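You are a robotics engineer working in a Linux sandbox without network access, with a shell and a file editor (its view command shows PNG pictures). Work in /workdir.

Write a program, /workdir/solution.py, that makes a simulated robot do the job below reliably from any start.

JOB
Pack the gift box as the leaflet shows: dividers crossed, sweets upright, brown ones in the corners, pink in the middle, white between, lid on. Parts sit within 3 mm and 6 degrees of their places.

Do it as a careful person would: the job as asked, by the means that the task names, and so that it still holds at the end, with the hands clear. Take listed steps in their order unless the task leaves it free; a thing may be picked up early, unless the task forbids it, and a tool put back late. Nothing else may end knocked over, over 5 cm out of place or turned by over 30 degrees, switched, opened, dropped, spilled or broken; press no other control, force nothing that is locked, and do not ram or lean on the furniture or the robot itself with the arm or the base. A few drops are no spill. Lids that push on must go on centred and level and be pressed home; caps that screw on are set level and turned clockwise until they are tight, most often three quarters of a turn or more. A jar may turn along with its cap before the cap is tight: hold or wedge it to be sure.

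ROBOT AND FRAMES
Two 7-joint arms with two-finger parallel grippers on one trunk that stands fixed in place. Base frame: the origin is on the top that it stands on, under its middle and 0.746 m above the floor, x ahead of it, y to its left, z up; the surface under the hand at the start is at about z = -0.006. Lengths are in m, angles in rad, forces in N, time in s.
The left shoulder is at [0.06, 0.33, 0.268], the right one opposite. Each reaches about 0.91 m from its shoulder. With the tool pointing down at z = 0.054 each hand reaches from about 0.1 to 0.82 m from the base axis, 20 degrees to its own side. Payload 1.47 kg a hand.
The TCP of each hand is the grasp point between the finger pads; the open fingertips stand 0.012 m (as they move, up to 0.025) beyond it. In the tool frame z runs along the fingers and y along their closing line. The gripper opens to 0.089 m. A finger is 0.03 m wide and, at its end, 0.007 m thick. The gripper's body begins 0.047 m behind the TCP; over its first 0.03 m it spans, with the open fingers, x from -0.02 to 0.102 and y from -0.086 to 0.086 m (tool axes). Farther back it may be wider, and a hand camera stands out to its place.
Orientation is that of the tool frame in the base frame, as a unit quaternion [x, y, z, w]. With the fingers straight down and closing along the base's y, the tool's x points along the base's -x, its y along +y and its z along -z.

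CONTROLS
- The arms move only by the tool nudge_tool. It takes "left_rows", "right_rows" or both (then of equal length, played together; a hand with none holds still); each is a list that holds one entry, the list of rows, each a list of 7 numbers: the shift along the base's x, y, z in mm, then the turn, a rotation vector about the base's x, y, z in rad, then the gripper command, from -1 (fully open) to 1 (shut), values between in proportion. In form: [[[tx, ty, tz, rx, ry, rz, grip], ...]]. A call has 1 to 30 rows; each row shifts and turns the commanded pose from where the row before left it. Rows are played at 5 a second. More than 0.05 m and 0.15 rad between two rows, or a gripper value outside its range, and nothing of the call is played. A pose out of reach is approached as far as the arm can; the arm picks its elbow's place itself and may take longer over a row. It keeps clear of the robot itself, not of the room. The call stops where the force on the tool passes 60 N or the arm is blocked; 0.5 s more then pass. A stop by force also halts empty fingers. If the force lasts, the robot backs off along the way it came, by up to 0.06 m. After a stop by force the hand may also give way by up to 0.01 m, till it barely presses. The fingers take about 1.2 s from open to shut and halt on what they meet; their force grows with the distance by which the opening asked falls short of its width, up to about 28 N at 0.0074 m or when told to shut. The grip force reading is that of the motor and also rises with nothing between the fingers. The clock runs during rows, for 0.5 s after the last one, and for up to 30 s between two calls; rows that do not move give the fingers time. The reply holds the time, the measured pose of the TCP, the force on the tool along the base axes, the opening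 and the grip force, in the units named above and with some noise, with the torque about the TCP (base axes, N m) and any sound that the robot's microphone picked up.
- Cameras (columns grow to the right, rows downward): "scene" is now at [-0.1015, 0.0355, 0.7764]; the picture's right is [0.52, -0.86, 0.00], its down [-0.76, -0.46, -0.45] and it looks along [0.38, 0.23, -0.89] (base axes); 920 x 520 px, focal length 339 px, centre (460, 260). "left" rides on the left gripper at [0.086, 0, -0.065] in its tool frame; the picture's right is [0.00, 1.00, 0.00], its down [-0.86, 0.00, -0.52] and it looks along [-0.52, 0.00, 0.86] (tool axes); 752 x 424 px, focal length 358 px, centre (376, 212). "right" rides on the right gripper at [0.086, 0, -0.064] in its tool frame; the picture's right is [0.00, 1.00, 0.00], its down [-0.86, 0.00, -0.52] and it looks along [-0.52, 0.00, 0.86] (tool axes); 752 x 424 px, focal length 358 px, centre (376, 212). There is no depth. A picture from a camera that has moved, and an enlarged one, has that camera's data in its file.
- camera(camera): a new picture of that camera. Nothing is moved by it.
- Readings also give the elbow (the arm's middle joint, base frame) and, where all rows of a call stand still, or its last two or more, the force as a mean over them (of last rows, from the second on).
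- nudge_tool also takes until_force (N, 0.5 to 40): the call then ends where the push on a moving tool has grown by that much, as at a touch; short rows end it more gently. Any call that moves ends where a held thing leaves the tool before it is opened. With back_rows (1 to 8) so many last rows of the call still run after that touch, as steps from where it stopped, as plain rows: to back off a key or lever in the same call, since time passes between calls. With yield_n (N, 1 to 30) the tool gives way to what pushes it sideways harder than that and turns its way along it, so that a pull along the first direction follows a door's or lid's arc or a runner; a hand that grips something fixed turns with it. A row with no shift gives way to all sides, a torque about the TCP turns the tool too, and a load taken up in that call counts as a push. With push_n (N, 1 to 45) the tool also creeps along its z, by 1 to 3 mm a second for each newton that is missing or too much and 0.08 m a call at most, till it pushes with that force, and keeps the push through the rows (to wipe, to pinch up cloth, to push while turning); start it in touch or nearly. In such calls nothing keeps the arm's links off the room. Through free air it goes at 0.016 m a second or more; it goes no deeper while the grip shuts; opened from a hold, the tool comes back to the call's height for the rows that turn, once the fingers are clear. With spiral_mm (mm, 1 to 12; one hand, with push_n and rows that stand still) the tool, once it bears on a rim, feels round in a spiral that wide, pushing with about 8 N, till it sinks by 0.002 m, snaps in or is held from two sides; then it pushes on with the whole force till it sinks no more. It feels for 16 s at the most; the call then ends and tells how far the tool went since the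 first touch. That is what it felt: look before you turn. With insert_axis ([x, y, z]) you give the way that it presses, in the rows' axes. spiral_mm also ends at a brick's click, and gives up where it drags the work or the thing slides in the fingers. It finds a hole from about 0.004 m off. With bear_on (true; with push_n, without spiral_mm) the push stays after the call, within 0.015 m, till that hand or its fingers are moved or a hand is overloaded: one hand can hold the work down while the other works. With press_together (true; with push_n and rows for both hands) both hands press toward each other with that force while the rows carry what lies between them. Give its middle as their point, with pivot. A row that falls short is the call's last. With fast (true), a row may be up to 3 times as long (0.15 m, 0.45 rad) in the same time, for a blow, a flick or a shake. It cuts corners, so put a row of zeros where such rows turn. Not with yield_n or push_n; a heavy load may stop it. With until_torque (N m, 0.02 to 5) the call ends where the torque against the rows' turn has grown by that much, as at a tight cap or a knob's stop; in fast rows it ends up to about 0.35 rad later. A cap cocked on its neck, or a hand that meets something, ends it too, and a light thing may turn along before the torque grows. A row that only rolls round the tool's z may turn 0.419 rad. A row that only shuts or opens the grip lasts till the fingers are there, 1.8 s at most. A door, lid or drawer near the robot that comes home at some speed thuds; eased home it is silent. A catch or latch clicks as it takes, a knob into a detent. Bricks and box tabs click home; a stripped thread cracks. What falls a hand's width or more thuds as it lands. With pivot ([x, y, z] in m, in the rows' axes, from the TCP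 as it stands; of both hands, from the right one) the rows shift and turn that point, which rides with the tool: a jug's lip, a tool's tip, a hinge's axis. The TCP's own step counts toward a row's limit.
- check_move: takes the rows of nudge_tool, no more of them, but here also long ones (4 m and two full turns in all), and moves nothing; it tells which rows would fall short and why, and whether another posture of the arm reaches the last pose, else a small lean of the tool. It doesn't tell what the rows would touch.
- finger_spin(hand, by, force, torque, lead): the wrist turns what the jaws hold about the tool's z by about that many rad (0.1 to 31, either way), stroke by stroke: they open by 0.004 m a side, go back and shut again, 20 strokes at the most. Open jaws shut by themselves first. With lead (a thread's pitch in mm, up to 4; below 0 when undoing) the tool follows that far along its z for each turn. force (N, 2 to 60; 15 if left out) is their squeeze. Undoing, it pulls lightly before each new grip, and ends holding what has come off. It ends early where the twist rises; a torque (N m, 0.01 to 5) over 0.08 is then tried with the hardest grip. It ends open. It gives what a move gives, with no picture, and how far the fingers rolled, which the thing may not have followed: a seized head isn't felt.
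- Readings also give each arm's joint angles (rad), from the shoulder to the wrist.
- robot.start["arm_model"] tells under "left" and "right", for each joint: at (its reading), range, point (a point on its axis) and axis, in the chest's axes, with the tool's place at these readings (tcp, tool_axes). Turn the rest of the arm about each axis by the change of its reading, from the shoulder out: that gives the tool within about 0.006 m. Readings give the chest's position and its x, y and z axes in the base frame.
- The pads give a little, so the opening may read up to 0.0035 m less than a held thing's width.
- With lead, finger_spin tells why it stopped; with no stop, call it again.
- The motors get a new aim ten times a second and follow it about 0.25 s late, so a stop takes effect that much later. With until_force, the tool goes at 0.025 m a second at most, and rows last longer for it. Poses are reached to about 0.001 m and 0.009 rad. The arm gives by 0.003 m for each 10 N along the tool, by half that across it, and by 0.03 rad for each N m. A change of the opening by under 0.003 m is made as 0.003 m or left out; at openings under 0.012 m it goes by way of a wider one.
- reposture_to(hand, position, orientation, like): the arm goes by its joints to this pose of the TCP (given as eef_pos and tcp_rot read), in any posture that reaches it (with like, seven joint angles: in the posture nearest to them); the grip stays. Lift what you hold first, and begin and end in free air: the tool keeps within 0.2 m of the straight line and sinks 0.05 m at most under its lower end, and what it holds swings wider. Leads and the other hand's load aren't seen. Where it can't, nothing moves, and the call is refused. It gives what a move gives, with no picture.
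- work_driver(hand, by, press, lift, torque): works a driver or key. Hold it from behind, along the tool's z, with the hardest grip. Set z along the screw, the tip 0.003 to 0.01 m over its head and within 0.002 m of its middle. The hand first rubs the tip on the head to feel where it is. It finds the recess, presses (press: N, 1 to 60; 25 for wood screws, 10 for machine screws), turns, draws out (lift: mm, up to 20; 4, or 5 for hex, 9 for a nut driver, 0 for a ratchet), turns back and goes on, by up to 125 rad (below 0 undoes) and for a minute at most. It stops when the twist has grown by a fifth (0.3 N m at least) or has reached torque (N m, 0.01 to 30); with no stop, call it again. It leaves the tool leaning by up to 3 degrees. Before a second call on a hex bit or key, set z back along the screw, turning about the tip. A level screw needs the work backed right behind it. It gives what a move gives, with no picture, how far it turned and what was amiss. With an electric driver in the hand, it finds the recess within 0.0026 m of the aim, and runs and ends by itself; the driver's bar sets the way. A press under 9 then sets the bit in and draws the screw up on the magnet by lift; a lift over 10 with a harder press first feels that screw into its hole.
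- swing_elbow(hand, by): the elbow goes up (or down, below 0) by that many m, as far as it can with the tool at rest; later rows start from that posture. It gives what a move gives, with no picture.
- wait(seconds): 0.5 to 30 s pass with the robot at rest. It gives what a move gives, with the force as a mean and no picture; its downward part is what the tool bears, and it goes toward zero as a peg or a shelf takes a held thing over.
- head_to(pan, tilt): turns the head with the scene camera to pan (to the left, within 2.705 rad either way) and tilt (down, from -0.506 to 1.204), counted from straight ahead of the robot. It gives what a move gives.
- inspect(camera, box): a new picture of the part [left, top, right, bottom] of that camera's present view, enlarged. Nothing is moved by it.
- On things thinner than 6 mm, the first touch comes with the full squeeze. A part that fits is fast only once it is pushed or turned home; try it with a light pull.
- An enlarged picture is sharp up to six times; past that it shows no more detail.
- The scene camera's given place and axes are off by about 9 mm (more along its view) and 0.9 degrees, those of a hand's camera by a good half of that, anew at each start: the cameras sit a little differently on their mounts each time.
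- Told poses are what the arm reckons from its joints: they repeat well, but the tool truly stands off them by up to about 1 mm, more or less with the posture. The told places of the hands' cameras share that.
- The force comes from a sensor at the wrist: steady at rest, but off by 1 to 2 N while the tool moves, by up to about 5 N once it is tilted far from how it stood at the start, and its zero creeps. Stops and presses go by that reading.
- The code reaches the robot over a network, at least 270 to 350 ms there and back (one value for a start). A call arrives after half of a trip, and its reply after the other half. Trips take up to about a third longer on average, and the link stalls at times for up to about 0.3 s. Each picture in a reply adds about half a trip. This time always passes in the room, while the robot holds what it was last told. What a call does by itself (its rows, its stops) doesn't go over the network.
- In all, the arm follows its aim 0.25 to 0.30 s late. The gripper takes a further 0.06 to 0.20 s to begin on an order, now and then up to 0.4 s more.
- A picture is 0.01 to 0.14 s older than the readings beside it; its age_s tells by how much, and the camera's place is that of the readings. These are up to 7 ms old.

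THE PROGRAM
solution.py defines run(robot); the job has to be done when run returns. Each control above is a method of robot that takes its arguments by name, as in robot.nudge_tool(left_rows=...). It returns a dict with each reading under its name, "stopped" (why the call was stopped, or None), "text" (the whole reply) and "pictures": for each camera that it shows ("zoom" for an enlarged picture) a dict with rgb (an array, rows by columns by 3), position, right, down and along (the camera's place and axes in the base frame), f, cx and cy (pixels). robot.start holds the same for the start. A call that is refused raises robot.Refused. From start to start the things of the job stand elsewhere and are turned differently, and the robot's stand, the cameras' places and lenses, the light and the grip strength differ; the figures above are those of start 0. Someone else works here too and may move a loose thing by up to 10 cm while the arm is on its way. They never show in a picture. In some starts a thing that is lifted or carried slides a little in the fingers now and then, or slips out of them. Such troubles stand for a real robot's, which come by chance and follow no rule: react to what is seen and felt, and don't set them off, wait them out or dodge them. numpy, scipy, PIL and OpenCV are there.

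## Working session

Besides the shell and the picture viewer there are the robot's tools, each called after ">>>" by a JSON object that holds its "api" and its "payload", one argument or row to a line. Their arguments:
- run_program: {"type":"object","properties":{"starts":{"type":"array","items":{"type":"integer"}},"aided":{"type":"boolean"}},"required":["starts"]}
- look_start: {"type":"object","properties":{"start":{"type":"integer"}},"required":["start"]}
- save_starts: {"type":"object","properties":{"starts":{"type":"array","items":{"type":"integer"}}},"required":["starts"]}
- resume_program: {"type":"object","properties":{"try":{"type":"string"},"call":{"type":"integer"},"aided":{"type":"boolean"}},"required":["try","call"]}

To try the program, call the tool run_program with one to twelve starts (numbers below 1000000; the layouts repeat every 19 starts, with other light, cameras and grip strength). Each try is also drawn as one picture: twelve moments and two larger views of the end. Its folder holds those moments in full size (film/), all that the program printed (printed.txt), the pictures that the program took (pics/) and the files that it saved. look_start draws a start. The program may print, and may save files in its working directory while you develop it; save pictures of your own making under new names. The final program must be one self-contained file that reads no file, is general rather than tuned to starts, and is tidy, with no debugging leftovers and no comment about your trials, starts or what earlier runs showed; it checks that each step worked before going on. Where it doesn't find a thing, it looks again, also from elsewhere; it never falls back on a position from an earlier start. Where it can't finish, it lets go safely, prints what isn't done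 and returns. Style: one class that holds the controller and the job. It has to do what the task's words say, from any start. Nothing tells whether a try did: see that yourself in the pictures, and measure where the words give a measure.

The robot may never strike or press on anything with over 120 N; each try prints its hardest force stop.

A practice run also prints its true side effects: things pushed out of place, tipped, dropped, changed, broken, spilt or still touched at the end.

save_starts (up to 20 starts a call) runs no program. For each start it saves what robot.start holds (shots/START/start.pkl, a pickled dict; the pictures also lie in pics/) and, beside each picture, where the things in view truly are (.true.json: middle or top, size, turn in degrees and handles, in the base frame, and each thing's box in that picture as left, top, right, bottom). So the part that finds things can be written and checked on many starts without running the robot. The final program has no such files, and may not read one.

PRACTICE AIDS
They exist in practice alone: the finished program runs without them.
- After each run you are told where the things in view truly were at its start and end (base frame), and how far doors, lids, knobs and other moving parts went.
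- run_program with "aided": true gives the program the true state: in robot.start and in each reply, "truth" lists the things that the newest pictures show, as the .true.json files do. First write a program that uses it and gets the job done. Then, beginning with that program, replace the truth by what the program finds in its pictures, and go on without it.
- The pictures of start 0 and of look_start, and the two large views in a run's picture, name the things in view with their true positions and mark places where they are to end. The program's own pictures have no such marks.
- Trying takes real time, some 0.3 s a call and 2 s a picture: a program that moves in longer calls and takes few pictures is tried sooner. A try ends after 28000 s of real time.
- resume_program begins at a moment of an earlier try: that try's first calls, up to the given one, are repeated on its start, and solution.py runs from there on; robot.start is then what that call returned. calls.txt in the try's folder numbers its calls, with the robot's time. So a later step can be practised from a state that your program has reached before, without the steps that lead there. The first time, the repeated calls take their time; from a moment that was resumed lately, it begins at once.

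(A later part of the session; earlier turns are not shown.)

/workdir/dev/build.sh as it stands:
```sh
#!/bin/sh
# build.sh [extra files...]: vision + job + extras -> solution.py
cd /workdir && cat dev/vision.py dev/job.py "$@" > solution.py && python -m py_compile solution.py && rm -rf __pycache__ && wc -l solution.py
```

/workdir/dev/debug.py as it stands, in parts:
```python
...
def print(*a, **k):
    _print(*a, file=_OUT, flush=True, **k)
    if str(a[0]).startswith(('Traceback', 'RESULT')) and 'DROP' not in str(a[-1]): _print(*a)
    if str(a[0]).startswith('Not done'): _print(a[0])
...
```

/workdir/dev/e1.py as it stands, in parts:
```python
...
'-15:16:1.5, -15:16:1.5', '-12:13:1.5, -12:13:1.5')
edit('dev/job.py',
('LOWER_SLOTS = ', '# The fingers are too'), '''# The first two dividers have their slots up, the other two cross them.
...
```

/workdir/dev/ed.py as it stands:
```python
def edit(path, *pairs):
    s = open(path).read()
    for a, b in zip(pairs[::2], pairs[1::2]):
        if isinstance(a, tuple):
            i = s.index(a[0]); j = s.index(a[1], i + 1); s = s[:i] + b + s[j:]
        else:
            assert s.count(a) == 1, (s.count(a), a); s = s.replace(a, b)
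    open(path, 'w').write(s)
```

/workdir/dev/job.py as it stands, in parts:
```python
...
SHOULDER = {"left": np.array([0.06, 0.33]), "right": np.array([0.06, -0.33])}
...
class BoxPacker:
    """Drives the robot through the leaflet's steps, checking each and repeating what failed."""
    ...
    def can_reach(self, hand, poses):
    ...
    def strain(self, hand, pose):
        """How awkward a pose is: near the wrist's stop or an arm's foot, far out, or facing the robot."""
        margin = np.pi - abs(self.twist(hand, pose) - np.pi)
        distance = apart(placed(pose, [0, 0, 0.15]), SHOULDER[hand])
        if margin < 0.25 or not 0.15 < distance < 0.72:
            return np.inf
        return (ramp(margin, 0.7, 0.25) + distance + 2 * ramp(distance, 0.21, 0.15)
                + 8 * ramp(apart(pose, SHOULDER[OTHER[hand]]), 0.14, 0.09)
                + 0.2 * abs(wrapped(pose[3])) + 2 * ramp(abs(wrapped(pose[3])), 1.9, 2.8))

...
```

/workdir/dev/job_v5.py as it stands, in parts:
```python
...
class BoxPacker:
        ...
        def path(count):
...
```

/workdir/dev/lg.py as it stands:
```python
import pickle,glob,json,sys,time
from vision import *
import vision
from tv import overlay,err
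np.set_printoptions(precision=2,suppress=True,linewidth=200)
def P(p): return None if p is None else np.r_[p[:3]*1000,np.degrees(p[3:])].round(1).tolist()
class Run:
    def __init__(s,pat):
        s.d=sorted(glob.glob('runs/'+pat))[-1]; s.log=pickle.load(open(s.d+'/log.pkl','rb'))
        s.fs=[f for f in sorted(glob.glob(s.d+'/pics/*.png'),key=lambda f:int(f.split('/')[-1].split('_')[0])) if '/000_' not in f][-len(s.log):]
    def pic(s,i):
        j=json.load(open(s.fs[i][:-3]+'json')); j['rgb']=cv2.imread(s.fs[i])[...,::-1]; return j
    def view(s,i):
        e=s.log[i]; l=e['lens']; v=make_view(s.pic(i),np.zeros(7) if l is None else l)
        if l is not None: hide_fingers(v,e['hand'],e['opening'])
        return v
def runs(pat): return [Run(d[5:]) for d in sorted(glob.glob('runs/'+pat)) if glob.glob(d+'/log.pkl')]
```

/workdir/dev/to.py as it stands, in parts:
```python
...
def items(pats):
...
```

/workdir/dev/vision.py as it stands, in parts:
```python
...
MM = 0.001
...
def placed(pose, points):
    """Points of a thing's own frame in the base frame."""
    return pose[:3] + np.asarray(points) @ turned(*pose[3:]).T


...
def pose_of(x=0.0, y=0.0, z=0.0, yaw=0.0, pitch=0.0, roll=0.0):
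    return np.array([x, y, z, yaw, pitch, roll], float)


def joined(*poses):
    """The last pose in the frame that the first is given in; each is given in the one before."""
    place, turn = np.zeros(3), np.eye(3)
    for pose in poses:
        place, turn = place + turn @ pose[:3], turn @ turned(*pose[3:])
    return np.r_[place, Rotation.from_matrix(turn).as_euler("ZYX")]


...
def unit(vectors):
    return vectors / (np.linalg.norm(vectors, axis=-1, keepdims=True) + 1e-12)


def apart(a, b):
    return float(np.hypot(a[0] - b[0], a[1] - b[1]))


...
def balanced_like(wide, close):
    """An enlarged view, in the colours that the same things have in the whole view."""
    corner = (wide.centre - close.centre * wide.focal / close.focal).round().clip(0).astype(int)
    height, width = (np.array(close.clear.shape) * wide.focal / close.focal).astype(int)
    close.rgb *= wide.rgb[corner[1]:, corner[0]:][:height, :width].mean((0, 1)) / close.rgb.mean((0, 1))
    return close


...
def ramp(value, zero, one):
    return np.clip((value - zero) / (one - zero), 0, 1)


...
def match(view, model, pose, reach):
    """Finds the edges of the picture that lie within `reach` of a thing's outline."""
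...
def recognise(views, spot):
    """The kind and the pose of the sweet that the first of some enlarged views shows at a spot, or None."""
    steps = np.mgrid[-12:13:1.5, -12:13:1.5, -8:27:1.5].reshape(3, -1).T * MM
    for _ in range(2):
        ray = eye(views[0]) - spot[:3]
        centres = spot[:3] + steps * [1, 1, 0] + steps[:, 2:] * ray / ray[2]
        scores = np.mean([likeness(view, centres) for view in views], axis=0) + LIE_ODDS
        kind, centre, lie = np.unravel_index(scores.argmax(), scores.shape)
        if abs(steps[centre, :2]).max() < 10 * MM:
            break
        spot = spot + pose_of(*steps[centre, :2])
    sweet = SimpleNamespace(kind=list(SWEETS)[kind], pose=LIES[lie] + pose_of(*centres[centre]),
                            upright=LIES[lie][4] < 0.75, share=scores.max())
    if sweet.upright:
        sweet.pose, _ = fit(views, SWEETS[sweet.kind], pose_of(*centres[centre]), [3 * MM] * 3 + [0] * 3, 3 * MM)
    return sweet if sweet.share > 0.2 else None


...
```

```bash
cd /workdir; cat > solution.py <<'E'
def run(robot):
    r = robot.start
    g = 1 - 2 * 20 / 88.8
    out = open("out.txt", "w")
    def show(r):
        print(r["time_s"], r["left_eef_pos"], r["left_joint angles"], r["left_elbow"], r["left_ft_force"], (r.get("stopped") or "")[:150], [l for l in r["text"].split("\n") if "short" in l], file=out, flush=True)
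    show(r)
    rows = [[[0, 0, -2, 0, 0, 0, g]] * 7 + [[0] * 6 + [g]] * 2]
    print(robot.check_move(left_rows=rows)["text"][:600], file=out)
    print(robot.check_move(left_rows=[[[0, 0, 45, 0, 0, 0, g], [0, 0, -60, 0, 0, 0, g]]])["text"][:600], file=out)
    show(robot.nudge_tool(left_rows=rows, until_force=3))
    show(robot.nudge_tool(left_rows=rows))
    show(robot.nudge_tool(left_rows=[[[0, 0, 20, 0, 0, 0, g]] + [[0] * 6 + [g]] * 2]))
    for _ in range(4):
        show(robot.nudge_tool(left_rows=[[[-4, 2.5, 0, 0, 0, 0, g]] + [[0] * 6 + [g]] * 2]))
E
cat > dev/radii.py <<'E'
import sys,glob,re,numpy as np
sys.path.insert(0,'dev')
from vision import *
R={}
for pat in sys.argv[1:]:
  for d in sorted(glob.glob('runs/'+pat)):
    for l in open(d+'/debug.txt'):
        m=re.match(r'  plan (\w+) (\[.*?\]) (\[.*?\])',l)
        if m:
            P=[np.array(eval(m.group(k))) for k in (2,3)]; P=[np.r_[p[:3]/1000,np.radians(p[3:])] for p in P]
            h=joined(*P); sh=[.06,.33 if m.group(1)=='left' else -.33]
            last=(round(apart(placed(h,[0,0,.28]),sh),3),round(apart(h,sh),3),m.group(1)[0],d[-3:]); kind='sweet' if abs(P[1][2]+.0115)<1e-4 else 'other'
        if l.startswith('>> take ['): R.setdefault(kind,[]).append(last)
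for k in R: print(k,sorted(R[k])[:24])
E
python dev/radii.py '070_*' '082_*' '084_*' | tr -d "'"; python - <<'E'
import pickle
s=pickle.load(open('/workdir/shots/0/start.pkl','rb'))
print(s['arm_model']['left'])
E
```

```text
other [(0.181, 0.181, l, 206), (0.181, 0.181, l, 222), (0.181, 0.181, l, 241), (0.184, 0.184, l, 301), (0.194, 0.194, l, 210), (0.198, 0.198, l, 197), (0.198, 0.198, l, 202), (0.202, 0.202, l, 207), (0.202, 0.202, l, 242), (0.203, 0.203, l, 227), (0.203, 0.203, l, 302), (0.204, 0.204, l, 205), (0.204, 0.204, l, 300), (0.207, 0.207, l, 312), (0.208, 0.208, l, 198), (0.209, 0.209, l, 194), (0.209, 0.209, l, 308), (0.211, 0.211, l, 192), (0.211, 0.211, l, 192), (0.212, 0.212, l, 200), (0.212, 0.212, l, 306), (0.212, 0.212, l, 314), (0.213, 0.213, l, 310), (0.215, 0.215, l, 215)]
sweet [(0.176, 0.176, r, 309), (0.177, 0.177, r, 195), (0.188, 0.188, r, 201), (0.194, 0.194, r, 315), (0.196, 0.196, r, 195), (0.197, 0.197, r, 312), (0.204, 0.204, r, 210), (0.205, 0.205, r, 229), (0.207, 0.207, r, 227), (0.208, 0.208, r, 210), (0.208, 0.208, r, 229), (0.209, 0.209, r, 304), (0.209, 0.209, r, 310), (0.212, 0.212, r, 300), (0.215, 0.215, r, 237), (0.216, 0.216, r, 301), (0.217, 0.217, r, 207), (0.218, 0.218, r, 205), (0.218, 0.218, r, 300), (0.218, 0.218, r, 300), (0.219, 0.219, r, 207), (0.219, 0.219, r, 215), (0.219, 0.219, r, 302), (0.219, 0.219, r, 310)]
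{'at': [-0.84683, -0.46845, 0.62361, 2.15286, 0.27192, 1.38579, 2.81365], 'range': [[-3.05433, 3.05433], [-2.02458, 2.05949], [-3.05433, 3.05433], [-0.05236, 3.15905], [-3.05433, 3.05433], [-1.65806, 3.10669], [-3.05433, 3.05433]], 'point': [[0.06, 0.33, 0.0], [0.06, 0.33, 0.0], [-0.0276, 0.2309, 0.2615], [0.0205, 0.2391, 0.2807], [0.359, 0.3321, 0.2909], [0.359, 0.3321, 0.2909], [0.4309, 0.3565, 0.1939]], 'axis': [[0.0, 0.0, -1.0], [-0.7492, 0.6623, 0.0], [0.2991, 0.3383, -0.8923], [-0.263, 0.9281, 0.2637], [-0.9306, -0.3161, 0.1844], [-0.3217, 0.9469, -0.0003], [0.0003, 0.0004, 1.0]], 'slides': [False, False, False, False, False, False, False], 'tcp': [0.4309, 0.3564, 0.0441], 'tool_axes': [[-1.0, 0.0005, 0.0003], [0.0005, 1.0, -0.0004], [-0.0003, -0.0004, -1.0]]}
```

>>> {"api": "resume_program", "payload": {
  "try": "084_start300",
  "call": 164
}}

```text
start 300: the program ran to its end; ended at 349 s after 9 calls; force stops 0; side effects: none; picture: runs/086_start300/film.png
truly, at the start (base frame, m): gift box middle [0.285, 0.039, 0.012], turned -84.0 degrees; gold divider middle [0.147, 0.204, 0.009], turned -77.0 degrees; gold divider middle [0.191, 0.214, 0.009], turned -77.0 degrees; gold divider middle [0.235, 0.224, 0.009], turned -77.0 degrees; gold divider middle [0.279, 0.234, 0.009], turned -77.0 degrees; chocolate sweet middle [0.239, -0.139, 0.012], turned 132.0 degrees; chocolate sweet middle [0.225, -0.201, 0.012], turned 179.0 degrees; chocolate sweet middle [0.21, -0.263, 0.012], turned -134.0 degrees; chocolate sweet middle [0.301, -0.153, 0.012], turned -87.0 degrees; coconut sweet middle [0.287, -0.216, 0.012], turned -40.0 degrees; coconut sweet middle [0.272, -0.278, 0.012], turned 7.0 degrees; coconut sweet middle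 [0.364, -0.168, 0.012], turned 54.0 degrees; coconut sweet middle [0.349, -0.23, 0.012], turned 101.0 degrees; strawberry sweet middle [0.335, -0.292, 0.012], turned 148.0 degrees; gift box lid middle [0.284, 0.431, 0.013], turned 86.0 degrees; leaflet middle [0.559, 0.15, 0.125], turned -75.0 degrees
truly, at the end (base frame, m): gift box middle [0.284, 0.04, 0.012], turned -84.0 degrees; gold divider middle [0.26, 0.037, 0.007], turned -84.0 degrees; gold divider middle [0.308, 0.042, 0.007], turned -84.0 degrees; gold divider middle [0.234, 0.224, 0.009], turned -78.0 degrees; gold divider middle [0.286, 0.016, 0.007], turned 6.0 degrees; chocolate sweet middle [0.239, -0.139, 0.012], turned 132.0 degrees; chocolate sweet middle [0.225, -0.201, 0.012], turned 179.0 degrees; chocolate sweet middle [0.21, -0.263, 0.012], turned -134.0 degrees; chocolate sweet middle [0.301, -0.153, 0.012], turned -87.0 degrees; coconut sweet middle [0.287, -0.216, 0.012], turned -40.0 degrees; coconut sweet middle [0.272, -0.278, 0.012], turned 7.0 degrees; coconut sweet middle [0.364, -0.168, 0.012], turned 54.0 degrees; coconut sweet middle [0.349, -0.23, 0.012], turned 101.0 degrees; strawberry sweet middle [0.335, -0.292, 0.012], turned 148.0 degrees; gift box lid middle [0.284, 0.431, 0.013], turned 86.0 degrees; slotted board middle [0.212, 0.22, 0.0], turned -78.0 degrees
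```

```bash
cd /workdir && cat runs/086_start300/out.txt
```

```text
336.7 [0.2341, 0.2238, 0.0422] [0.309, -0.597, 0.415, 3.163, 0.431, 0.574, 2.07] [-0.065, 0.348, 0.537] [0.3, 0.2, 0.0]  []
every row is in reach
left hand would fall short: row 2 (row 2: the arm would meet the robot's body; short by 0.016 m and 0.0 rad; another posture of the arm reaches the last pose)
339.9 [0.2341, 0.2238, 0.0422] [0.309, -0.597, 0.415, 3.163, 0.431, 0.574, 2.07] [-0.065, 0.348, 0.537] [0.2, 0.3, 0.1]  []
342.6 [0.2341, 0.2238, 0.0422] [0.309, -0.597, 0.415, 3.163, 0.431, 0.574, 2.07] [-0.065, 0.348, 0.537] [0.1, 0.2, 0.0]  []
344.0 [0.2336, 0.2241, 0.0621] [0.304, -0.733, 0.401, 3.15, 0.407, 0.721, 2.075] [-0.099, 0.3581, 0.5179] [-0.1, 0.3, 0.2]  []
345.4 [0.2303, 0.2259, 0.0623] [0.311, -0.759, 0.398, 3.163, 0.408, 0.738, 2.077] [-0.1051, 0.3621, 0.5141] [0.0, 0.2, 0.1]  []
346.5 [0.2303, 0.2258, 0.0623] [0.311, -0.759, 0.398, 3.163, 0.408, 0.738, 2.077] [-0.1051, 0.3621, 0.5141] [0.0, 0.1, 0.3]  ["left hand out of reach, approached as far as the arm can: row 1 (row 1: the arm would meet the robot's body; short by 0.005 m and 0.0 rad)"]
347.5 [0.2303, 0.2258, 0.0623] [0.311, -0.759, 0.398, 3.163, 0.408, 0.738, 2.077] [-0.1051, 0.3621, 0.5141] [0.0, 0.1, 0.2]  ["left hand out of reach, approached as far as the arm can: row 1 (row 1: the arm would meet the robot's body; short by 0.005 m and 0.0 rad)"]
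348.5 [0.2303, 0.2258, 0.0623] [0.311, -0.759, 0.398, 3.163, 0.408, 0.738, 2.077] [-0.1051, 0.3621, 0.5141] [0.0, 0.2, 0.2]  ["left hand out of reach, approached as far as the arm can: row 1 (row 1: the arm would meet the robot's body; short by 0.005 m and 0.0 rad)"]
```

```bash
cd /workdir && cat > /tmp/p.py <<'E'


def run(robot):
    job = BoxPacker(robot); job.parked = {"right"}; job.jaw["left"] = 0.02
    out = open("out.txt", "w")
    for yaw in (-77.9, 102.1, 0, 45, 160):
        pose = pose_of(0.2339, 0.2241, 0.0021, np.radians(yaw))
        way = unit(SHOULDER["left"] - pose[:2])
        print(yaw, [(m, job.can_reach("left", [pose + pose_of(*way * m * MM)])) for m in (-4, 0, 2, 4, 8, 12, 20, 30, 40, 50)], file=out, flush=True)
E
dev/build.sh /tmp/p.py
```

```text
1645 solution.py
```

>>> {"api": "resume_program", "payload": {
  "try": "084_start300",
  "call": 157
}}

```text
start 300: the program ran to its end; ended at 339 s after 50 calls; force stops 0; side effects: none; picture: runs/087_start300/film.png
truly, at the start (base frame, m): gift box middle [0.285, 0.039, 0.012], turned -84.0 degrees; gold divider middle [0.147, 0.204, 0.009], turned -77.0 degrees; gold divider middle [0.191, 0.214, 0.009], turned -77.0 degrees; gold divider middle [0.235, 0.224, 0.009], turned -77.0 degrees; gold divider middle [0.279, 0.234, 0.009], turned -77.0 degrees; chocolate sweet middle [0.239, -0.139, 0.012], turned 132.0 degrees; chocolate sweet middle [0.225, -0.201, 0.012], turned 179.0 degrees; chocolate sweet middle [0.21, -0.263, 0.012], turned -134.0 degrees; chocolate sweet middle [0.301, -0.153, 0.012], turned -87.0 degrees; coconut sweet middle [0.287, -0.216, 0.012], turned -40.0 degrees; coconut sweet middle [0.272, -0.278, 0.012], turned 7.0 degrees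; coconut sweet middle [0.364, -0.168, 0.012], turned 54.0 degrees; coconut sweet middle [0.349, -0.23, 0.012], turned 101.0 degrees; strawberry sweet middle [0.335, -0.292, 0.012], turned 148.0 degrees; gift box lid middle [0.284, 0.431, 0.013], turned 86.0 degrees; leaflet middle [0.559, 0.15, 0.125], turned -75.0 degrees
truly, at the end (base frame, m): gift box middle [0.284, 0.04, 0.012], turned -84.0 degrees; gold divider middle [0.26, 0.037, 0.007], turned -84.0 degrees; gold divider middle [0.308, 0.042, 0.007], turned -84.0 degrees; gold divider middle [0.234, 0.224, 0.009], turned -78.0 degrees; gold divider middle [0.286, 0.016, 0.007], turned 6.0 degrees; chocolate sweet middle [0.239, -0.139, 0.012], turned 132.0 degrees; chocolate sweet middle [0.225, -0.201, 0.012], turned 179.0 degrees; chocolate sweet middle [0.21, -0.263, 0.012], turned -134.0 degrees; chocolate sweet middle [0.301, -0.153, 0.012], turned -87.0 degrees; coconut sweet middle [0.287, -0.216, 0.012], turned -40.0 degrees; coconut sweet middle [0.272, -0.278, 0.012], turned 7.0 degrees; coconut sweet middle [0.364, -0.168, 0.012], turned 54.0 degrees; coconut sweet middle [0.349, -0.23, 0.012], turned 101.0 degrees; strawberry sweet middle [0.335, -0.292, 0.012], turned 148.0 degrees; gift box lid middle [0.284, 0.431, 0.013], turned 86.0 degrees; slotted board middle [0.212, 0.22, 0.0], turned -78.0 degrees
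```

```bash
cd /workdir && cat runs/087_start300/out.txt; grep -h -B3 -A2 ">> take \[" runs/082_start222/debug.txt | grep plan | head -4;  grep -h -B3 -A2 ">> take \[" runs/070_start197/debug.txt | grep plan | head -4
```

```text
-77.9 [(-4, True), (0, True), (2, True), (4, True), (8, True), (12, True), (20, True), (30, False), (40, False), (50, False)]
102.1 [(-4, True), (0, True), (2, True), (4, True), (8, True), (12, True), (20, True), (30, False), (40, False), (50, False)]
0 [(-4, True), (0, True), (2, True), (4, True), (8, True), (12, True), (20, True), (30, False), (40, False), (50, False)]
45 [(-4, True), (0, True), (2, True), (4, True), (8, True), (12, True), (20, True), (30, False), (40, False), (50, False)]
160 [(-4, True), (0, True), (2, True), (4, True), (8, True), (12, True), (20, True), (30, False), (40, False), (50, False)]
  plan left [229.7, 154.7, 12.7, 103.5, 0.0, 0.0] [0.0, 0.0, -7.0, 0.0, 0.0, 0.0] [24.0, 0.0, 15.0, 90.0, 0.0, 0.0]
  plan left [185.8, 144.3, 12.7, 103.5, 0.0, 0.0] [0.0, 0.0, -7.0, 0.0, 0.0, 0.0] [-24.0, 0.0, 15.0, 90.0, 0.0, 0.0]
  plan left [317.1, 175.6, 12.7, -76.4, 0.0, 0.0] [0.0, 0.0, -7.0, 0.0, 0.0, 0.0] [0.0, -24.0, 15.0, 0.0, 0.0, 0.0]
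  plan left [273.6, 165.6, 12.7, -76.4, 0.0, 0.0] [0.0, 0.0, -7.0, 0.0, 0.0, 0.0] [0.0, 24.0, 15.0, 0.0, 0.0, 0.0]
  plan right [173.4, 210.2, 12.7, -86.8, 0.0, 0.0] [0.0, 0.0, -7.0, 0.0, 0.0, 0.0] [24.0, 0.0, 15.0, 270.0, 0.0, 0.0]
  plan right [128.7, 207.3, 12.7, -86.7, 0.0, 0.0] [0.0, 0.0, -2.0, 0.0, 14.3, 0.0] [-24.0, 0.0, 15.0, 270.0, 0.0, 0.0]
  plan left [263.3, 214.0, 12.7, -86.3, 0.0, 0.0] [0.0, 0.0, -7.0, 0.0, 0.0, 0.0] [0.0, -24.0, 15.0, 0.0, 0.0, 0.0]
  plan left [218.3, 211.2, 12.7, -86.2, 0.0, 0.0] [0.0, 0.0, -7.0, 0.0, 0.0, 0.0] [0.0, 24.0, 15.0, 0.0, 0.0, 0.0]
```

```bash
cd /workdir && cat > solution.py <<'E'
def run(robot):
    r = robot.start
    g = 1 - 2 * 20 / 88.8
    out = open("out.txt", "w")
    def show(r):
        print(r["time_s"], r["left_eef_pos"], r["left_joint angles"], r["left_elbow"], r["left_opening"], (r.get("stopped") or "")[:150], [l[:200] for l in r["text"].split("\n") if "short" in l or "elbow " in l], file=out, flush=True)
    show(r)
    rows = [[[0, 0, -2, 0, 0, 0, g]] * 4 + [[0] * 6 + [g]] * 2]
    for by in (-0.02, -0.03):
        try:
            show(robot.swing_elbow(hand="left", by=by))
        except robot.Refused as e:
            print("refused", e, file=out)
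        show(robot.nudge_tool(left_rows=rows, until_force=3))
E
```

```text
(no output)
```

>>> {"api": "resume_program", "payload": {
  "try": "084_start300",
  "call": 164
}}

```text
start 300: the program ran to its end; ended at 343 s after 4 calls; force stops 0; side effects: none; picture: runs/088_start300/film.png
truly, at the start (base frame, m): gift box middle [0.285, 0.039, 0.012], turned -84.0 degrees; gold divider middle [0.147, 0.204, 0.009], turned -77.0 degrees; gold divider middle [0.191, 0.214, 0.009], turned -77.0 degrees; gold divider middle [0.235, 0.224, 0.009], turned -77.0 degrees; gold divider middle [0.279, 0.234, 0.009], turned -77.0 degrees; chocolate sweet middle [0.239, -0.139, 0.012], turned 132.0 degrees; chocolate sweet middle [0.225, -0.201, 0.012], turned 179.0 degrees; chocolate sweet middle [0.21, -0.263, 0.012], turned -134.0 degrees; chocolate sweet middle [0.301, -0.153, 0.012], turned -87.0 degrees; coconut sweet middle [0.287, -0.216, 0.012], turned -40.0 degrees; coconut sweet middle [0.272, -0.278, 0.012], turned 7.0 degrees; coconut sweet middle [0.364, -0.168, 0.012], turned 54.0 degrees; coconut sweet middle [0.349, -0.23, 0.012], turned 101.0 degrees; strawberry sweet middle [0.335, -0.292, 0.012], turned 148.0 degrees; gift box lid middle [0.284, 0.431, 0.013], turned 86.0 degrees; leaflet middle [0.559, 0.15, 0.125], turned -75.0 degrees
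truly, at the end (base frame, m): gift box middle [0.284, 0.04, 0.012], turned -84.0 degrees; gold divider middle [0.26, 0.037, 0.007], turned -84.0 degrees; gold divider middle [0.308, 0.042, 0.007], turned -84.0 degrees; gold divider middle [0.234, 0.224, 0.009], turned -78.0 degrees; gold divider middle [0.286, 0.016, 0.007], turned 6.0 degrees; chocolate sweet middle [0.239, -0.139, 0.012], turned 132.0 degrees; chocolate sweet middle [0.225, -0.201, 0.012], turned 179.0 degrees; chocolate sweet middle [0.21, -0.263, 0.012], turned -134.0 degrees; chocolate sweet middle [0.301, -0.153, 0.012], turned -87.0 degrees; coconut sweet middle [0.287, -0.216, 0.012], turned -40.0 degrees; coconut sweet middle [0.272, -0.278, 0.012], turned 7.0 degrees; coconut sweet middle [0.364, -0.168, 0.012], turned 54.0 degrees; coconut sweet middle [0.349, -0.23, 0.012], turned 101.0 degrees; strawberry sweet middle [0.335, -0.292, 0.012], turned 148.0 degrees; gift box lid middle [0.284, 0.431, 0.013], turned 86.0 degrees; slotted board middle [0.212, 0.22, 0.0], turned -78.0 degrees
```

```bash
cd /workdir && cat runs/088_start300/out.txt
```

```text
336.7 [0.2341, 0.2238, 0.0422] [0.309, -0.597, 0.415, 3.163, 0.431, 0.574, 2.07] [-0.065, 0.348, 0.537] 0.02  []
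337.8 [0.2341, 0.2238, 0.0422] [0.309, -0.597, 0.415, 3.163, 0.431, 0.574, 2.07] [-0.065, 0.348, 0.537] 0.02  []
339.9 [0.2341, 0.2238, 0.0422] [0.309, -0.597, 0.415, 3.163, 0.431, 0.574, 2.07] [-0.065, 0.348, 0.537] 0.02  []
341.0 [0.2341, 0.2238, 0.0422] [0.309, -0.597, 0.415, 3.163, 0.431, 0.574, 2.07] [-0.065, 0.348, 0.537] 0.02  []
343.0 [0.2341, 0.2238, 0.0422] [0.309, -0.597, 0.415, 3.163, 0.431, 0.574, 2.07] [-0.065, 0.348, 0.537] 0.02  []
```

```bash
cd /workdir && cat > /tmp/e2.py <<'E'
import sys; sys.path.insert(0,'dev')
from ed import edit
edit('dev/job.py',
'distance + 2 * ramp(distance, 0.21, 0.15)\n','distance + 1.5 * (distance < 0.21) + 2 * ramp(distance, 0.21, 0.15)\n')
E
python /tmp/e2.py; grep -A32 "RESULT trouble.*call 327 " runs/084_start310/debug.txt | cut -c1-160 | tail -29; ls runs/084_start310/pics | sed -n 125,150p; cat dev/show.py | head -30; grep -h "examined None" runs/0{70,82,84}_*/debug.txt | wc -l; grep -h "examined (" runs/0{70,82,84}_*/debug.txt | sed -E "s/.*\('(\w+)', \[.*\], (0\.[0-9]+), [0-9]+\) .*/\2 \1/" | sort | head -20 | tr '\n' ';'
```

```text
   look 67 call 330 left look_at
    fit measure_box BOX [205.7, -24.9, -0.7, -15.1, 0.0, 0.0] d [-1.1, 0.8, 0.3, 0.1, 0.0, 0.0] 0.8
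>> stand_up [] call 330 t 713.8
   look 68 call 333 left look_at
   look 69 call 334 left examine
   look 70 call 337 left look_at
   look 71 call 338 left examine
  examined None ('coco', [0.161, -0.015, 0.019], 0)
>> stand_up [] call 338 t 722.6
   look 72 call 341 left look_at
   look 73 call 342 left examine
   look 74 call 345 left look_at
   look 75 call 346 left examine
  examined ('white', [160.3, -14.6, 21.6, 0.0, 0.0, 0.0], 0.2, 3) ('coco', [0.161, -0.015, 0.019], 0)
   look 76 call 349 left look_at
    fit measure_box BOX [206.0, -25.0, -0.4, -15.1, 0.0, 0.0] d [0.2, -0.1, 0.6, 0.0, 0.0, 0.0] 0.79
  OFFSET check_sweets (-1, 0) [ 1.3 -0.8] hand [-0.7 -1.3]
  OFFSET check_sweets (0, 0) [0.2 0.4] hand [ 0.4 -0.2]
  OFFSET check_sweets (0, 1) [-0.2  0.4] hand [0.4 0.2]
  OFFSET check_sweets (1, 0) [-0.   0.7] hand [0.7 0.1]
>> centre_sweet [(-1, 0)] call 349 t 740.2
>> centre_sweet [(0, 0)] call 349 t 740.2
>> centre_sweet [(0, 1)] call 349 t 740.2
>> centre_sweet [(1, 0)] call 349 t 740.2
   TRUTH divi 0.8 z4; divi 0.3 z4; divi 0.8 z4 t180; divi 0.3 z4 t180; coco 0.6 z4; coco 2.0 z4; coco 0.6 z4; stra 0.0 z4
>> pack_sweet [(0, -1)] call 349 t 740.2
   look 77 call 353 scene sightings
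>> stand_up [] call 353 t 753.4
   look 78 call 357 left look_at
345_left.json
345_left.png
353_left.json
353_left.png
356_left.json
356_left.png
365_left.json
365_left.png
368_left.json
368_left.png
369_zoom.json
369_zoom.png
373_left.json
373_left.png
374_zoom.json
374_zoom.png
377_left.json
377_left.png
380_left.json
380_left.png
381_zoom.json
381_zoom.png
384_left.json
384_left.png
385_zoom.json
385_zoom.png
# show.py RUN idx... : montage of looks by log index (half size with -h)
import sys,glob,cv2,numpy as np
a=sys.argv[1:]; half='-h' in a; a=[x for x in a if x!='-h']
d=sorted(glob.glob('runs/'+a[0]))[-1]
fs=[f for f in sorted(glob.glob(d+'/pics/*.png'),key=lambda f:int(f.split('/')[-1].split('_')[0])) if '/000_' not in f]
ims=[]
for i in a[1:]:
    im=cv2.resize(cv2.imread(fs[int(i)]),(500,282) if half else (752,424),interpolation=cv2.INTER_AREA); cv2.putText(im,i,(4,16),0,.5,(0,255,255),1); ims.append(im)
n=3 if half else min(2,len(ims))
while len(ims)%n: ims.append(ims[0]*0)
cv2.imwrite('pics/m.png',np.vstack([np.hstack(ims[i:i+n]) for i in range(0,len(ims),n)]))
7
0.2 white;0.23 white;0.25 white;0.36 white;0.36 white;0.38 white;0.38 white;0.39 white;0.39 white;0.4 white;0.4 white;0.4 white;0.41 white;0.42 white;0.43 pink;0.44 white;0.45 white;0.46 white;0.46 white;0.48 white;
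```

```bash
cd /workdir && python dev/show.py 084_start310 63 64 66 69 71 75 -h; grep -H "examined None" runs/0{70,82,84}_*/debug.txt; grep -h "examined (" runs/084_start310/debug.txt | cut -c1-110
```

```text
runs/070_start207/debug.txt:  examined None None
runs/082_start209/debug.txt:  examined None None
runs/082_start212/debug.txt:  examined None None
runs/084_start300/debug.txt:  examined None ('stra', [0.285, 0.039, 0.012], 0)
runs/084_start310/debug.txt:  examined None ('coco', [0.161, -0.015, 0.019], 0)
runs/084_start310/debug.txt:  examined None ('coco', [0.161, -0.015, 0.019], 0)
runs/084_start314/debug.txt:  examined None ('stra', [0.35, 0.005, 0.013], 0)
  examined ('white', [217.2, 20.7, 20.7, 0.0, 0.0, 0.0], 0.23, 2) ('coco', [0.217, 0.021, 0.019], 0)
  examined ('white', [160.3, -14.6, 21.6, 0.0, 0.0, 0.0], 0.2, 3) ('coco', [0.161, -0.015, 0.019], 0)
  examined ('white', [257.6, -235.4, 22.2, 0.0, 0.0, 0.0], 0.62, 4) ('coco', [0.258, -0.235, 0.019], 0)
  examined ('white', [192.8, -73.4, 21.6, 0.0, 0.0, 0.0], 0.25, 6) ('coco', [0.193, -0.074, 0.019], 0)
  examined ('brown', [193.8, -238.4, 21.0, 0.0, 0.0, 0.0], 0.74, 3) ('choc', [0.194, -0.239, 0.019], 0)
  examined ('brown', [197.0, -301.9, 21.2, 0.0, 0.0, 0.0], 0.8, 2) ('choc', [0.197, -0.303, 0.019], 0)
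  examined ('brown', [171.3, 34.2, 22.0, 0.0, 0.0, 0.0], 0.62, 9) ('choc', [0.172, 0.034, 0.019], 0)
  examined ('brown', [254.1, -171.4, 22.4, 0.0, 0.0, 0.0], 0.72, 1) ('choc', [0.254, -0.172, 0.019], 0)
  examined ('brown', [240.9, -84.5, 20.8, 0.0, 0.0, 0.0], 0.76, 6) ('choc', [0.241, -0.084, 0.019], 0)
  examined ('brown', [190.4, -175.0, 22.3, 0.0, 0.0, 0.0], 0.73, 1) ('choc', [0.19, -0.175, 0.019], 0)
```

View /workdir/pics/m.png

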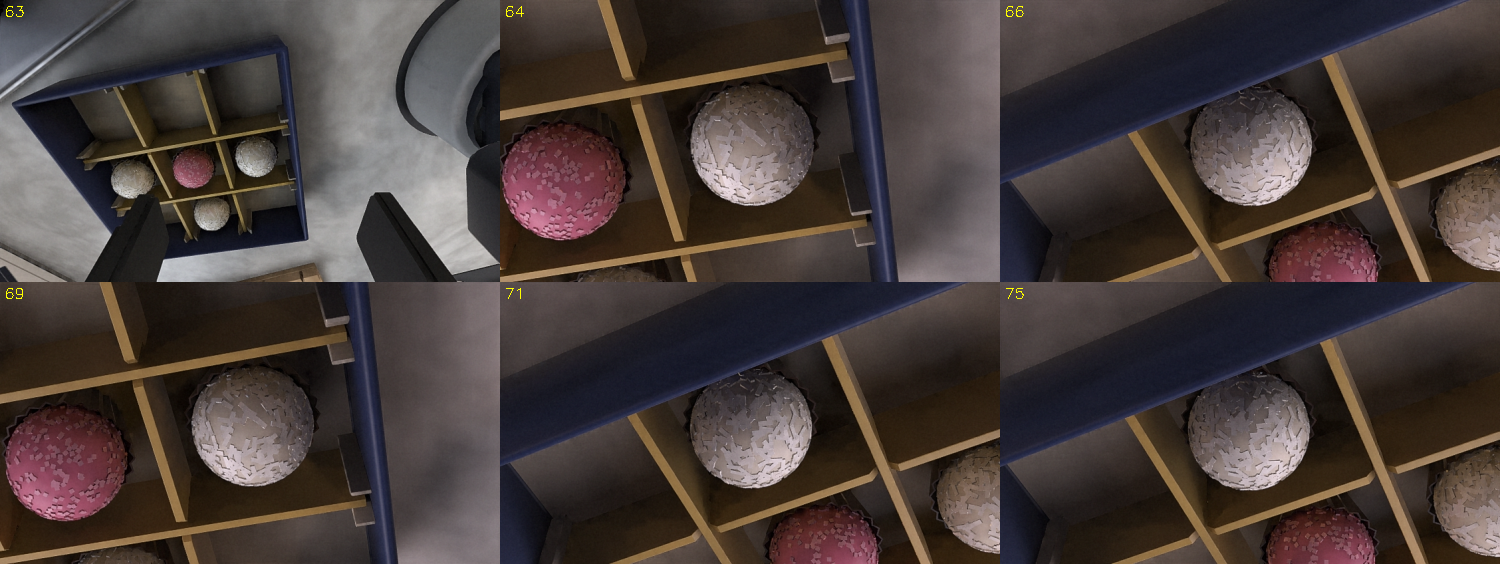

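```bash
cd /workdir && cat dev/mkset.py dev/tr.py; ls -la dev/*.pkl /tmp/*.pkl 2>/dev/null; nproc
```

```text
# collects (wide, zoom, wide, zoom) quadruples with truth -> dev/set.pkl
from lg import *
K=dict(cho='brown',coc='white',str='pink'); S=[]
for r in sum((runs(p) for p in sys.argv[1:]),[]):
    L=r.log; i=0
    while i+3<len(L):
        z=[L[i+k].get('zoom', k%2==1) and L[i+k]['cam']!='scene' for k in range(4)]
        if z==[False,True,False,True] and L[i]['cam']!='scene' and L[i].get('zoom') is not True:
            T=[t for k in range(4) for t in L[i+k]['truth'] or [] if t['name'].endswith('sweet')]
            v=r.view(i+1); mid=np.array(v.clear.shape[::-1])/2
            t=min(T,key=lambda t:np.linalg.norm(project(v,np.array(t['centre']))-mid),default=None)
            d=v.axes@np.r_[(mid-v.centre)/v.focal,1]; zz=L[i]['table']+.0209
            g=least_squares(lambda p:project(v,np.r_[p,zz])-mid,L[i]['hand'][:2]).x; g=pose_of(*g,zz)
            if t and apart(t['centre'],g)>.026: t=None
            if T: S.append(dict(run=r.d[5:],i=i,spot=g,kind=t and K[t['name'][:3]],tilt=t and t['tilt'],c=t and np.array(t['centre']),inbox=abs(within(L[i]['box'],g[:3])[:2]).max()<.075))
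            i+=4
        else: i+=1
pickle.dump(S,open('dev/set.pkl','wb')); print(len(S),Counter((s['kind'],s['tilt'] and s['tilt']>5,bool(s['inbox'])) for s in S))
from lg import *
from multiprocessing import Pool
cv2.setNumThreads(0)
S=pickle.load(open('dev/set.pkl','rb')); R={}
def views(s):
    r=R.setdefault(s['run'],None) or Run(s['run']); R[s['run']]=r; i=s['i']
    return [balanced_like(r.view(i+k),r.view(i+k+1)) for k in (0,2)]
def one(n):
    s=S[n]; return recognise(views(s),s['spot'])
if __name__=='__main__':
    O=Pool(4).map(one,range(len(S))); E=[];bad=0
    for n,(s,o) in enumerate(zip(S,O)):
        if s['kind'] is None:
            if o: print(n,s['run'][2:],s['i'],'FALSE',o.kind,round(o.share,2))
            continue
        t=o and np.degrees(o.pose[4]); e=o and (o.pose[:3]-s['c'])*1000
        if o is None or o.kind!=s['kind'] or abs(t-s['tilt'])>20 or np.hypot(*e[:2])>2.5 or abs(e[2]-1.2)>3:
            bad+=1; print(n,s['run'][2:],s['i'],'box'*int(s['inbox']),s['kind'],s['tilt'],'>',o and '%s %d %s %.2f'%(o.kind,t,e.round(),o.share))
        else: E.append(np.r_[e,o.share])
    E=np.array(E); print(bad,'bad of',len(S),E.mean(0),E.std(0),np.sort(E[:,3])[:5])
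-rw-r--r-- 1 agent agent 544688358 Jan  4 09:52 /tmp/B.pkl
-rw-r--r-- 1 agent agent    669861 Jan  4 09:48 /tmp/O.pkl
-rw-r--r-- 1 agent agent  21057946 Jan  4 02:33 dev/ba.pkl
-rw-r--r-- 1 agent agent      1137 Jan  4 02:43 dev/ba2.pkl
-rw-r--r-- 1 agent agent     31622 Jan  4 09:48 dev/set.pkl
2
```

```bash
cd /workdir && rm /tmp/B.pkl; cat dev/lg.py; python - <<'E'
import pickle
S=pickle.load(open('/workdir/dev/set.pkl','rb')); print(len(S), sorted({s['run'][:3] for s in S}))
E
cp dev/set.pkl dev/set_old.pkl; python dev/mkset.py '05[6-9]_*' '06[01]_*' '073_*' '084_*'
```

```text
import pickle,glob,json,sys,time
from vision import *
import vision
from tv import overlay,err
np.set_printoptions(precision=2,suppress=True,linewidth=200)
def P(p): return None if p is None else np.r_[p[:3]*1000,np.degrees(p[3:])].round(1).tolist()
class Run:
    def __init__(s,pat):
        s.d=sorted(glob.glob('runs/'+pat))[-1]; s.log=pickle.load(open(s.d+'/log.pkl','rb'))
        s.fs=[f for f in sorted(glob.glob(s.d+'/pics/*.png'),key=lambda f:int(f.split('/')[-1].split('_')[0])) if '/000_' not in f][-len(s.log):]
    def pic(s,i):
        j=json.load(open(s.fs[i][:-3]+'json')); j['rgb']=cv2.imread(s.fs[i])[...,::-1]; return j
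    def view(s,i):
        e=s.log[i]; l=e['lens']; v=make_view(s.pic(i),np.zeros(7) if l is None else l)
        if l is not None: hide_fingers(v,e['hand'],e['opening'])
        return v
def runs(pat): return [Run(d[5:]) for d in sorted(glob.glob('runs/'+pat)) if glob.glob(d+'/log.pkl')]
184 ['056', '057', '058', '059', '060', '061']
606 Counter({('brown', 0, False): 175, ('white', 0, False): 163, ('brown', 0, True): 78, ('white', 0, True): 38, ('pink', True, False): 36, ('white', True, False): 24, (None, None, True): 20, ('pink', 0, True): 15, ('pink', 0, False): 14, ('white', True, True): 13, ('pink', True, True): 12, ('brown', True, True): 10, ('brown', True, False): 7, (None, None, False): 1})
```

```bash
cd /workdir && cat > dev/tr2.py <<'E'
import os; os.environ['OMP_NUM_THREADS']=os.environ['OPENBLAS_NUM_THREADS']='1'
from lg import *
import inspect
from multiprocessing import Pool
cv2.setNumThreads(0)
S=pickle.load(open('dev/set.pkl','rb')); R={}
S=[s for n,s in enumerate(S) if (s['inbox'] and (s['kind']!='brown' or s['tilt'] or n%2)) or (s['tilt'] and n%2) or n%12==0]
exec(inspect.getsource(recognise).replace('sweet.share > 0.2','True'),vars(vision))
exec(sys.argv[1],vars(vision))
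def views(s):
    r=R.setdefault(s['run'],None) or Run(s['run']); R[s['run']]=r; i=s['i']
    return [balanced_like(r.view(i+k),r.view(i+k+1)) for k in (0,2)]
def one(n):
    s=S[n]; return vision.recognise(views(s),s['spot'])
if __name__=='__main__':
    O=Pool(2).map(one,range(len(S))); sh={}; bad=[]
    for n,(s,o) in enumerate(zip(S,O)):
        sh.setdefault((s['kind'],bool(s['tilt'])),[]).append(o.share)
        if s['kind'] is None: continue
        t=np.degrees(o.pose[4]); e=(o.pose[:3]-s['c'])*1000
        if o.kind!=s['kind'] or o.upright!=(s['tilt']<30) or np.hypot(*e[:2])>4:
            bad.append('%s:%d %s%s %d>%s %d e%.0f %.2f'%(s['run'][1:].replace('_start','_'),s['i'],'B'*int(s['inbox']),s['kind'][0],s['tilt'],o.kind[0],t,np.hypot(*e[:2]),o.share))
    print(len(S),len(bad),'; '.join(bad))
    for k,v in sh.items(): print(k,len(v),np.sort(v)[-6:] if k[0] is None else np.sort(v)[:6])
E
time python dev/tr2.py ""
python dev/tr2.py "
def white(rgb): return ramp(rgb.max(-1) / (rgb.min(-1) + 0.01), 1.45, 1.2) * ramp(rgb[..., 1], 0.18, 0.38)"
```

```text
218 2 61_70:36 Bp 147>b 146 e1 0.46; 61_70:42 Bp 149>b 146 e1 0.49
('brown', True) 14 [0.38 0.39 0.41 0.42 0.51 0.64]
('white', True) 27 [0.43 0.46 0.47 0.49 0.5  0.51]
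('brown', False) 59 [0.57 0.57 0.58 0.6  0.6  0.61]
(None, False) 20 [-0.42 -0.42 -0.39 -0.12 -0.09  0.3 ]
('pink', False) 12 [0.42 0.49 0.5  0.52 0.53 0.55]
('white', False) 49 [0.2  0.2  0.22 0.24 0.25 0.33]
('pink', True) 37 [0.11 0.12 0.12 0.12 0.12 0.13]
218 2 61_70:36 Bp 147>b 146 e1 0.46; 61_70:42 Bp 149>b 146 e1 0.49
('brown', True) 14 [0.38 0.39 0.41 0.42 0.51 0.64]
('white', True) 27 [0.43 0.46 0.47 0.49 0.5  0.51]
('brown', False) 59 [0.57 0.57 0.58 0.6  0.6  0.61]
(None, False) 20 [-0.42 -0.42 -0.39 -0.12 -0.09  0.3 ]
('pink', False) 12 [0.42 0.49 0.5  0.52 0.53 0.55]
('white', False) 49 [0.2  0.2  0.22 0.24 0.25 0.33]
('pink', True) 37 [0.11 0.12 0.12 0.12 0.12 0.13]
real	0m28.549s
user	0m50.320s
sys	0m3.363s
```

```bash
cd /workdir && W() { echo "SWEETS['white'].colour=lambda rgb: ramp(rgb.max(-1) / (rgb.min(-1) + 0.01), $1, $2) * ramp(rgb[..., 1], $3, $4)"; }
F() { echo "
def flecked(rgb):
    corners = cv2.cornerMinEigenVal(cv2.GaussianBlur(np.log(lightness(rgb) + $1), (0, 0), 0.8), 5)
    return cv2.medianBlur((255 * ramp(np.sqrt(corners.clip(0)), $2, $3)).astype(np.uint8), 13) / 255"; }
python dev/tr2.py "$(W 1.45 1.2 .18 .38)"; echo; python dev/tr2.py "$(W 1.6 1.3 .18 .38)"; echo; python dev/tr2.py "$(W 1.6 1.3 .18 .38; F .3 .008 .015)"
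```

```text
218 2 61_70:36 Bp 147>b 146 e1 0.46; 61_70:42 Bp 149>b 146 e1 0.49
('brown', True) 14 [0.38 0.39 0.41 0.42 0.51 0.64]
('white', True) 27 [0.5  0.5  0.5  0.51 0.52 0.55]
('brown', False) 59 [0.57 0.57 0.58 0.6  0.6  0.61]
(None, False) 20 [-0.4  -0.4  -0.39 -0.12 -0.09  0.3 ]
('pink', False) 12 [0.42 0.49 0.5  0.52 0.53 0.55]
('white', False) 49 [0.33 0.39 0.43 0.43 0.45 0.46]
('pink', True) 37 [0.11 0.12 0.12 0.12 0.12 0.13]

218 2 61_70:36 Bp 147>b 146 e1 0.46; 61_70:42 Bp 149>b 146 e1 0.49
('brown', True) 14 [0.38 0.39 0.41 0.42 0.51 0.64]
('white', True) 27 [0.5  0.51 0.52 0.52 0.53 0.56]
('brown', False) 59 [0.57 0.57 0.58 0.6  0.6  0.61]
(None, False) 20 [-0.38 -0.38 -0.34 -0.12 -0.09  0.3 ]
('pink', False) 12 [0.42 0.49 0.5  0.52 0.53 0.55]
('white', False) 49 [0.46 0.47 0.47 0.49 0.51 0.51]
('pink', True) 37 [0.11 0.12 0.12 0.12 0.12 0.13]

218 2 61_70:36 Bp 147>b 146 e1 0.45; 61_70:42 Bp 149>b 146 e1 0.48
('brown', True) 14 [0.38 0.4  0.41 0.42 0.52 0.63]
('white', True) 27 [0.49 0.51 0.51 0.52 0.53 0.56]
('brown', False) 59 [0.58 0.58 0.59 0.62 0.62 0.63]
(None, False) 20 [-0.38 -0.38 -0.34 -0.12 -0.09  0.3 ]
('pink', False) 12 [0.42 0.48 0.5  0.52 0.53 0.55]
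('white', False) 49 [0.46 0.46 0.46 0.48 0.5  0.51]
('pink', True) 37 [0.11 0.12 0.12 0.12 0.12 0.12]
```

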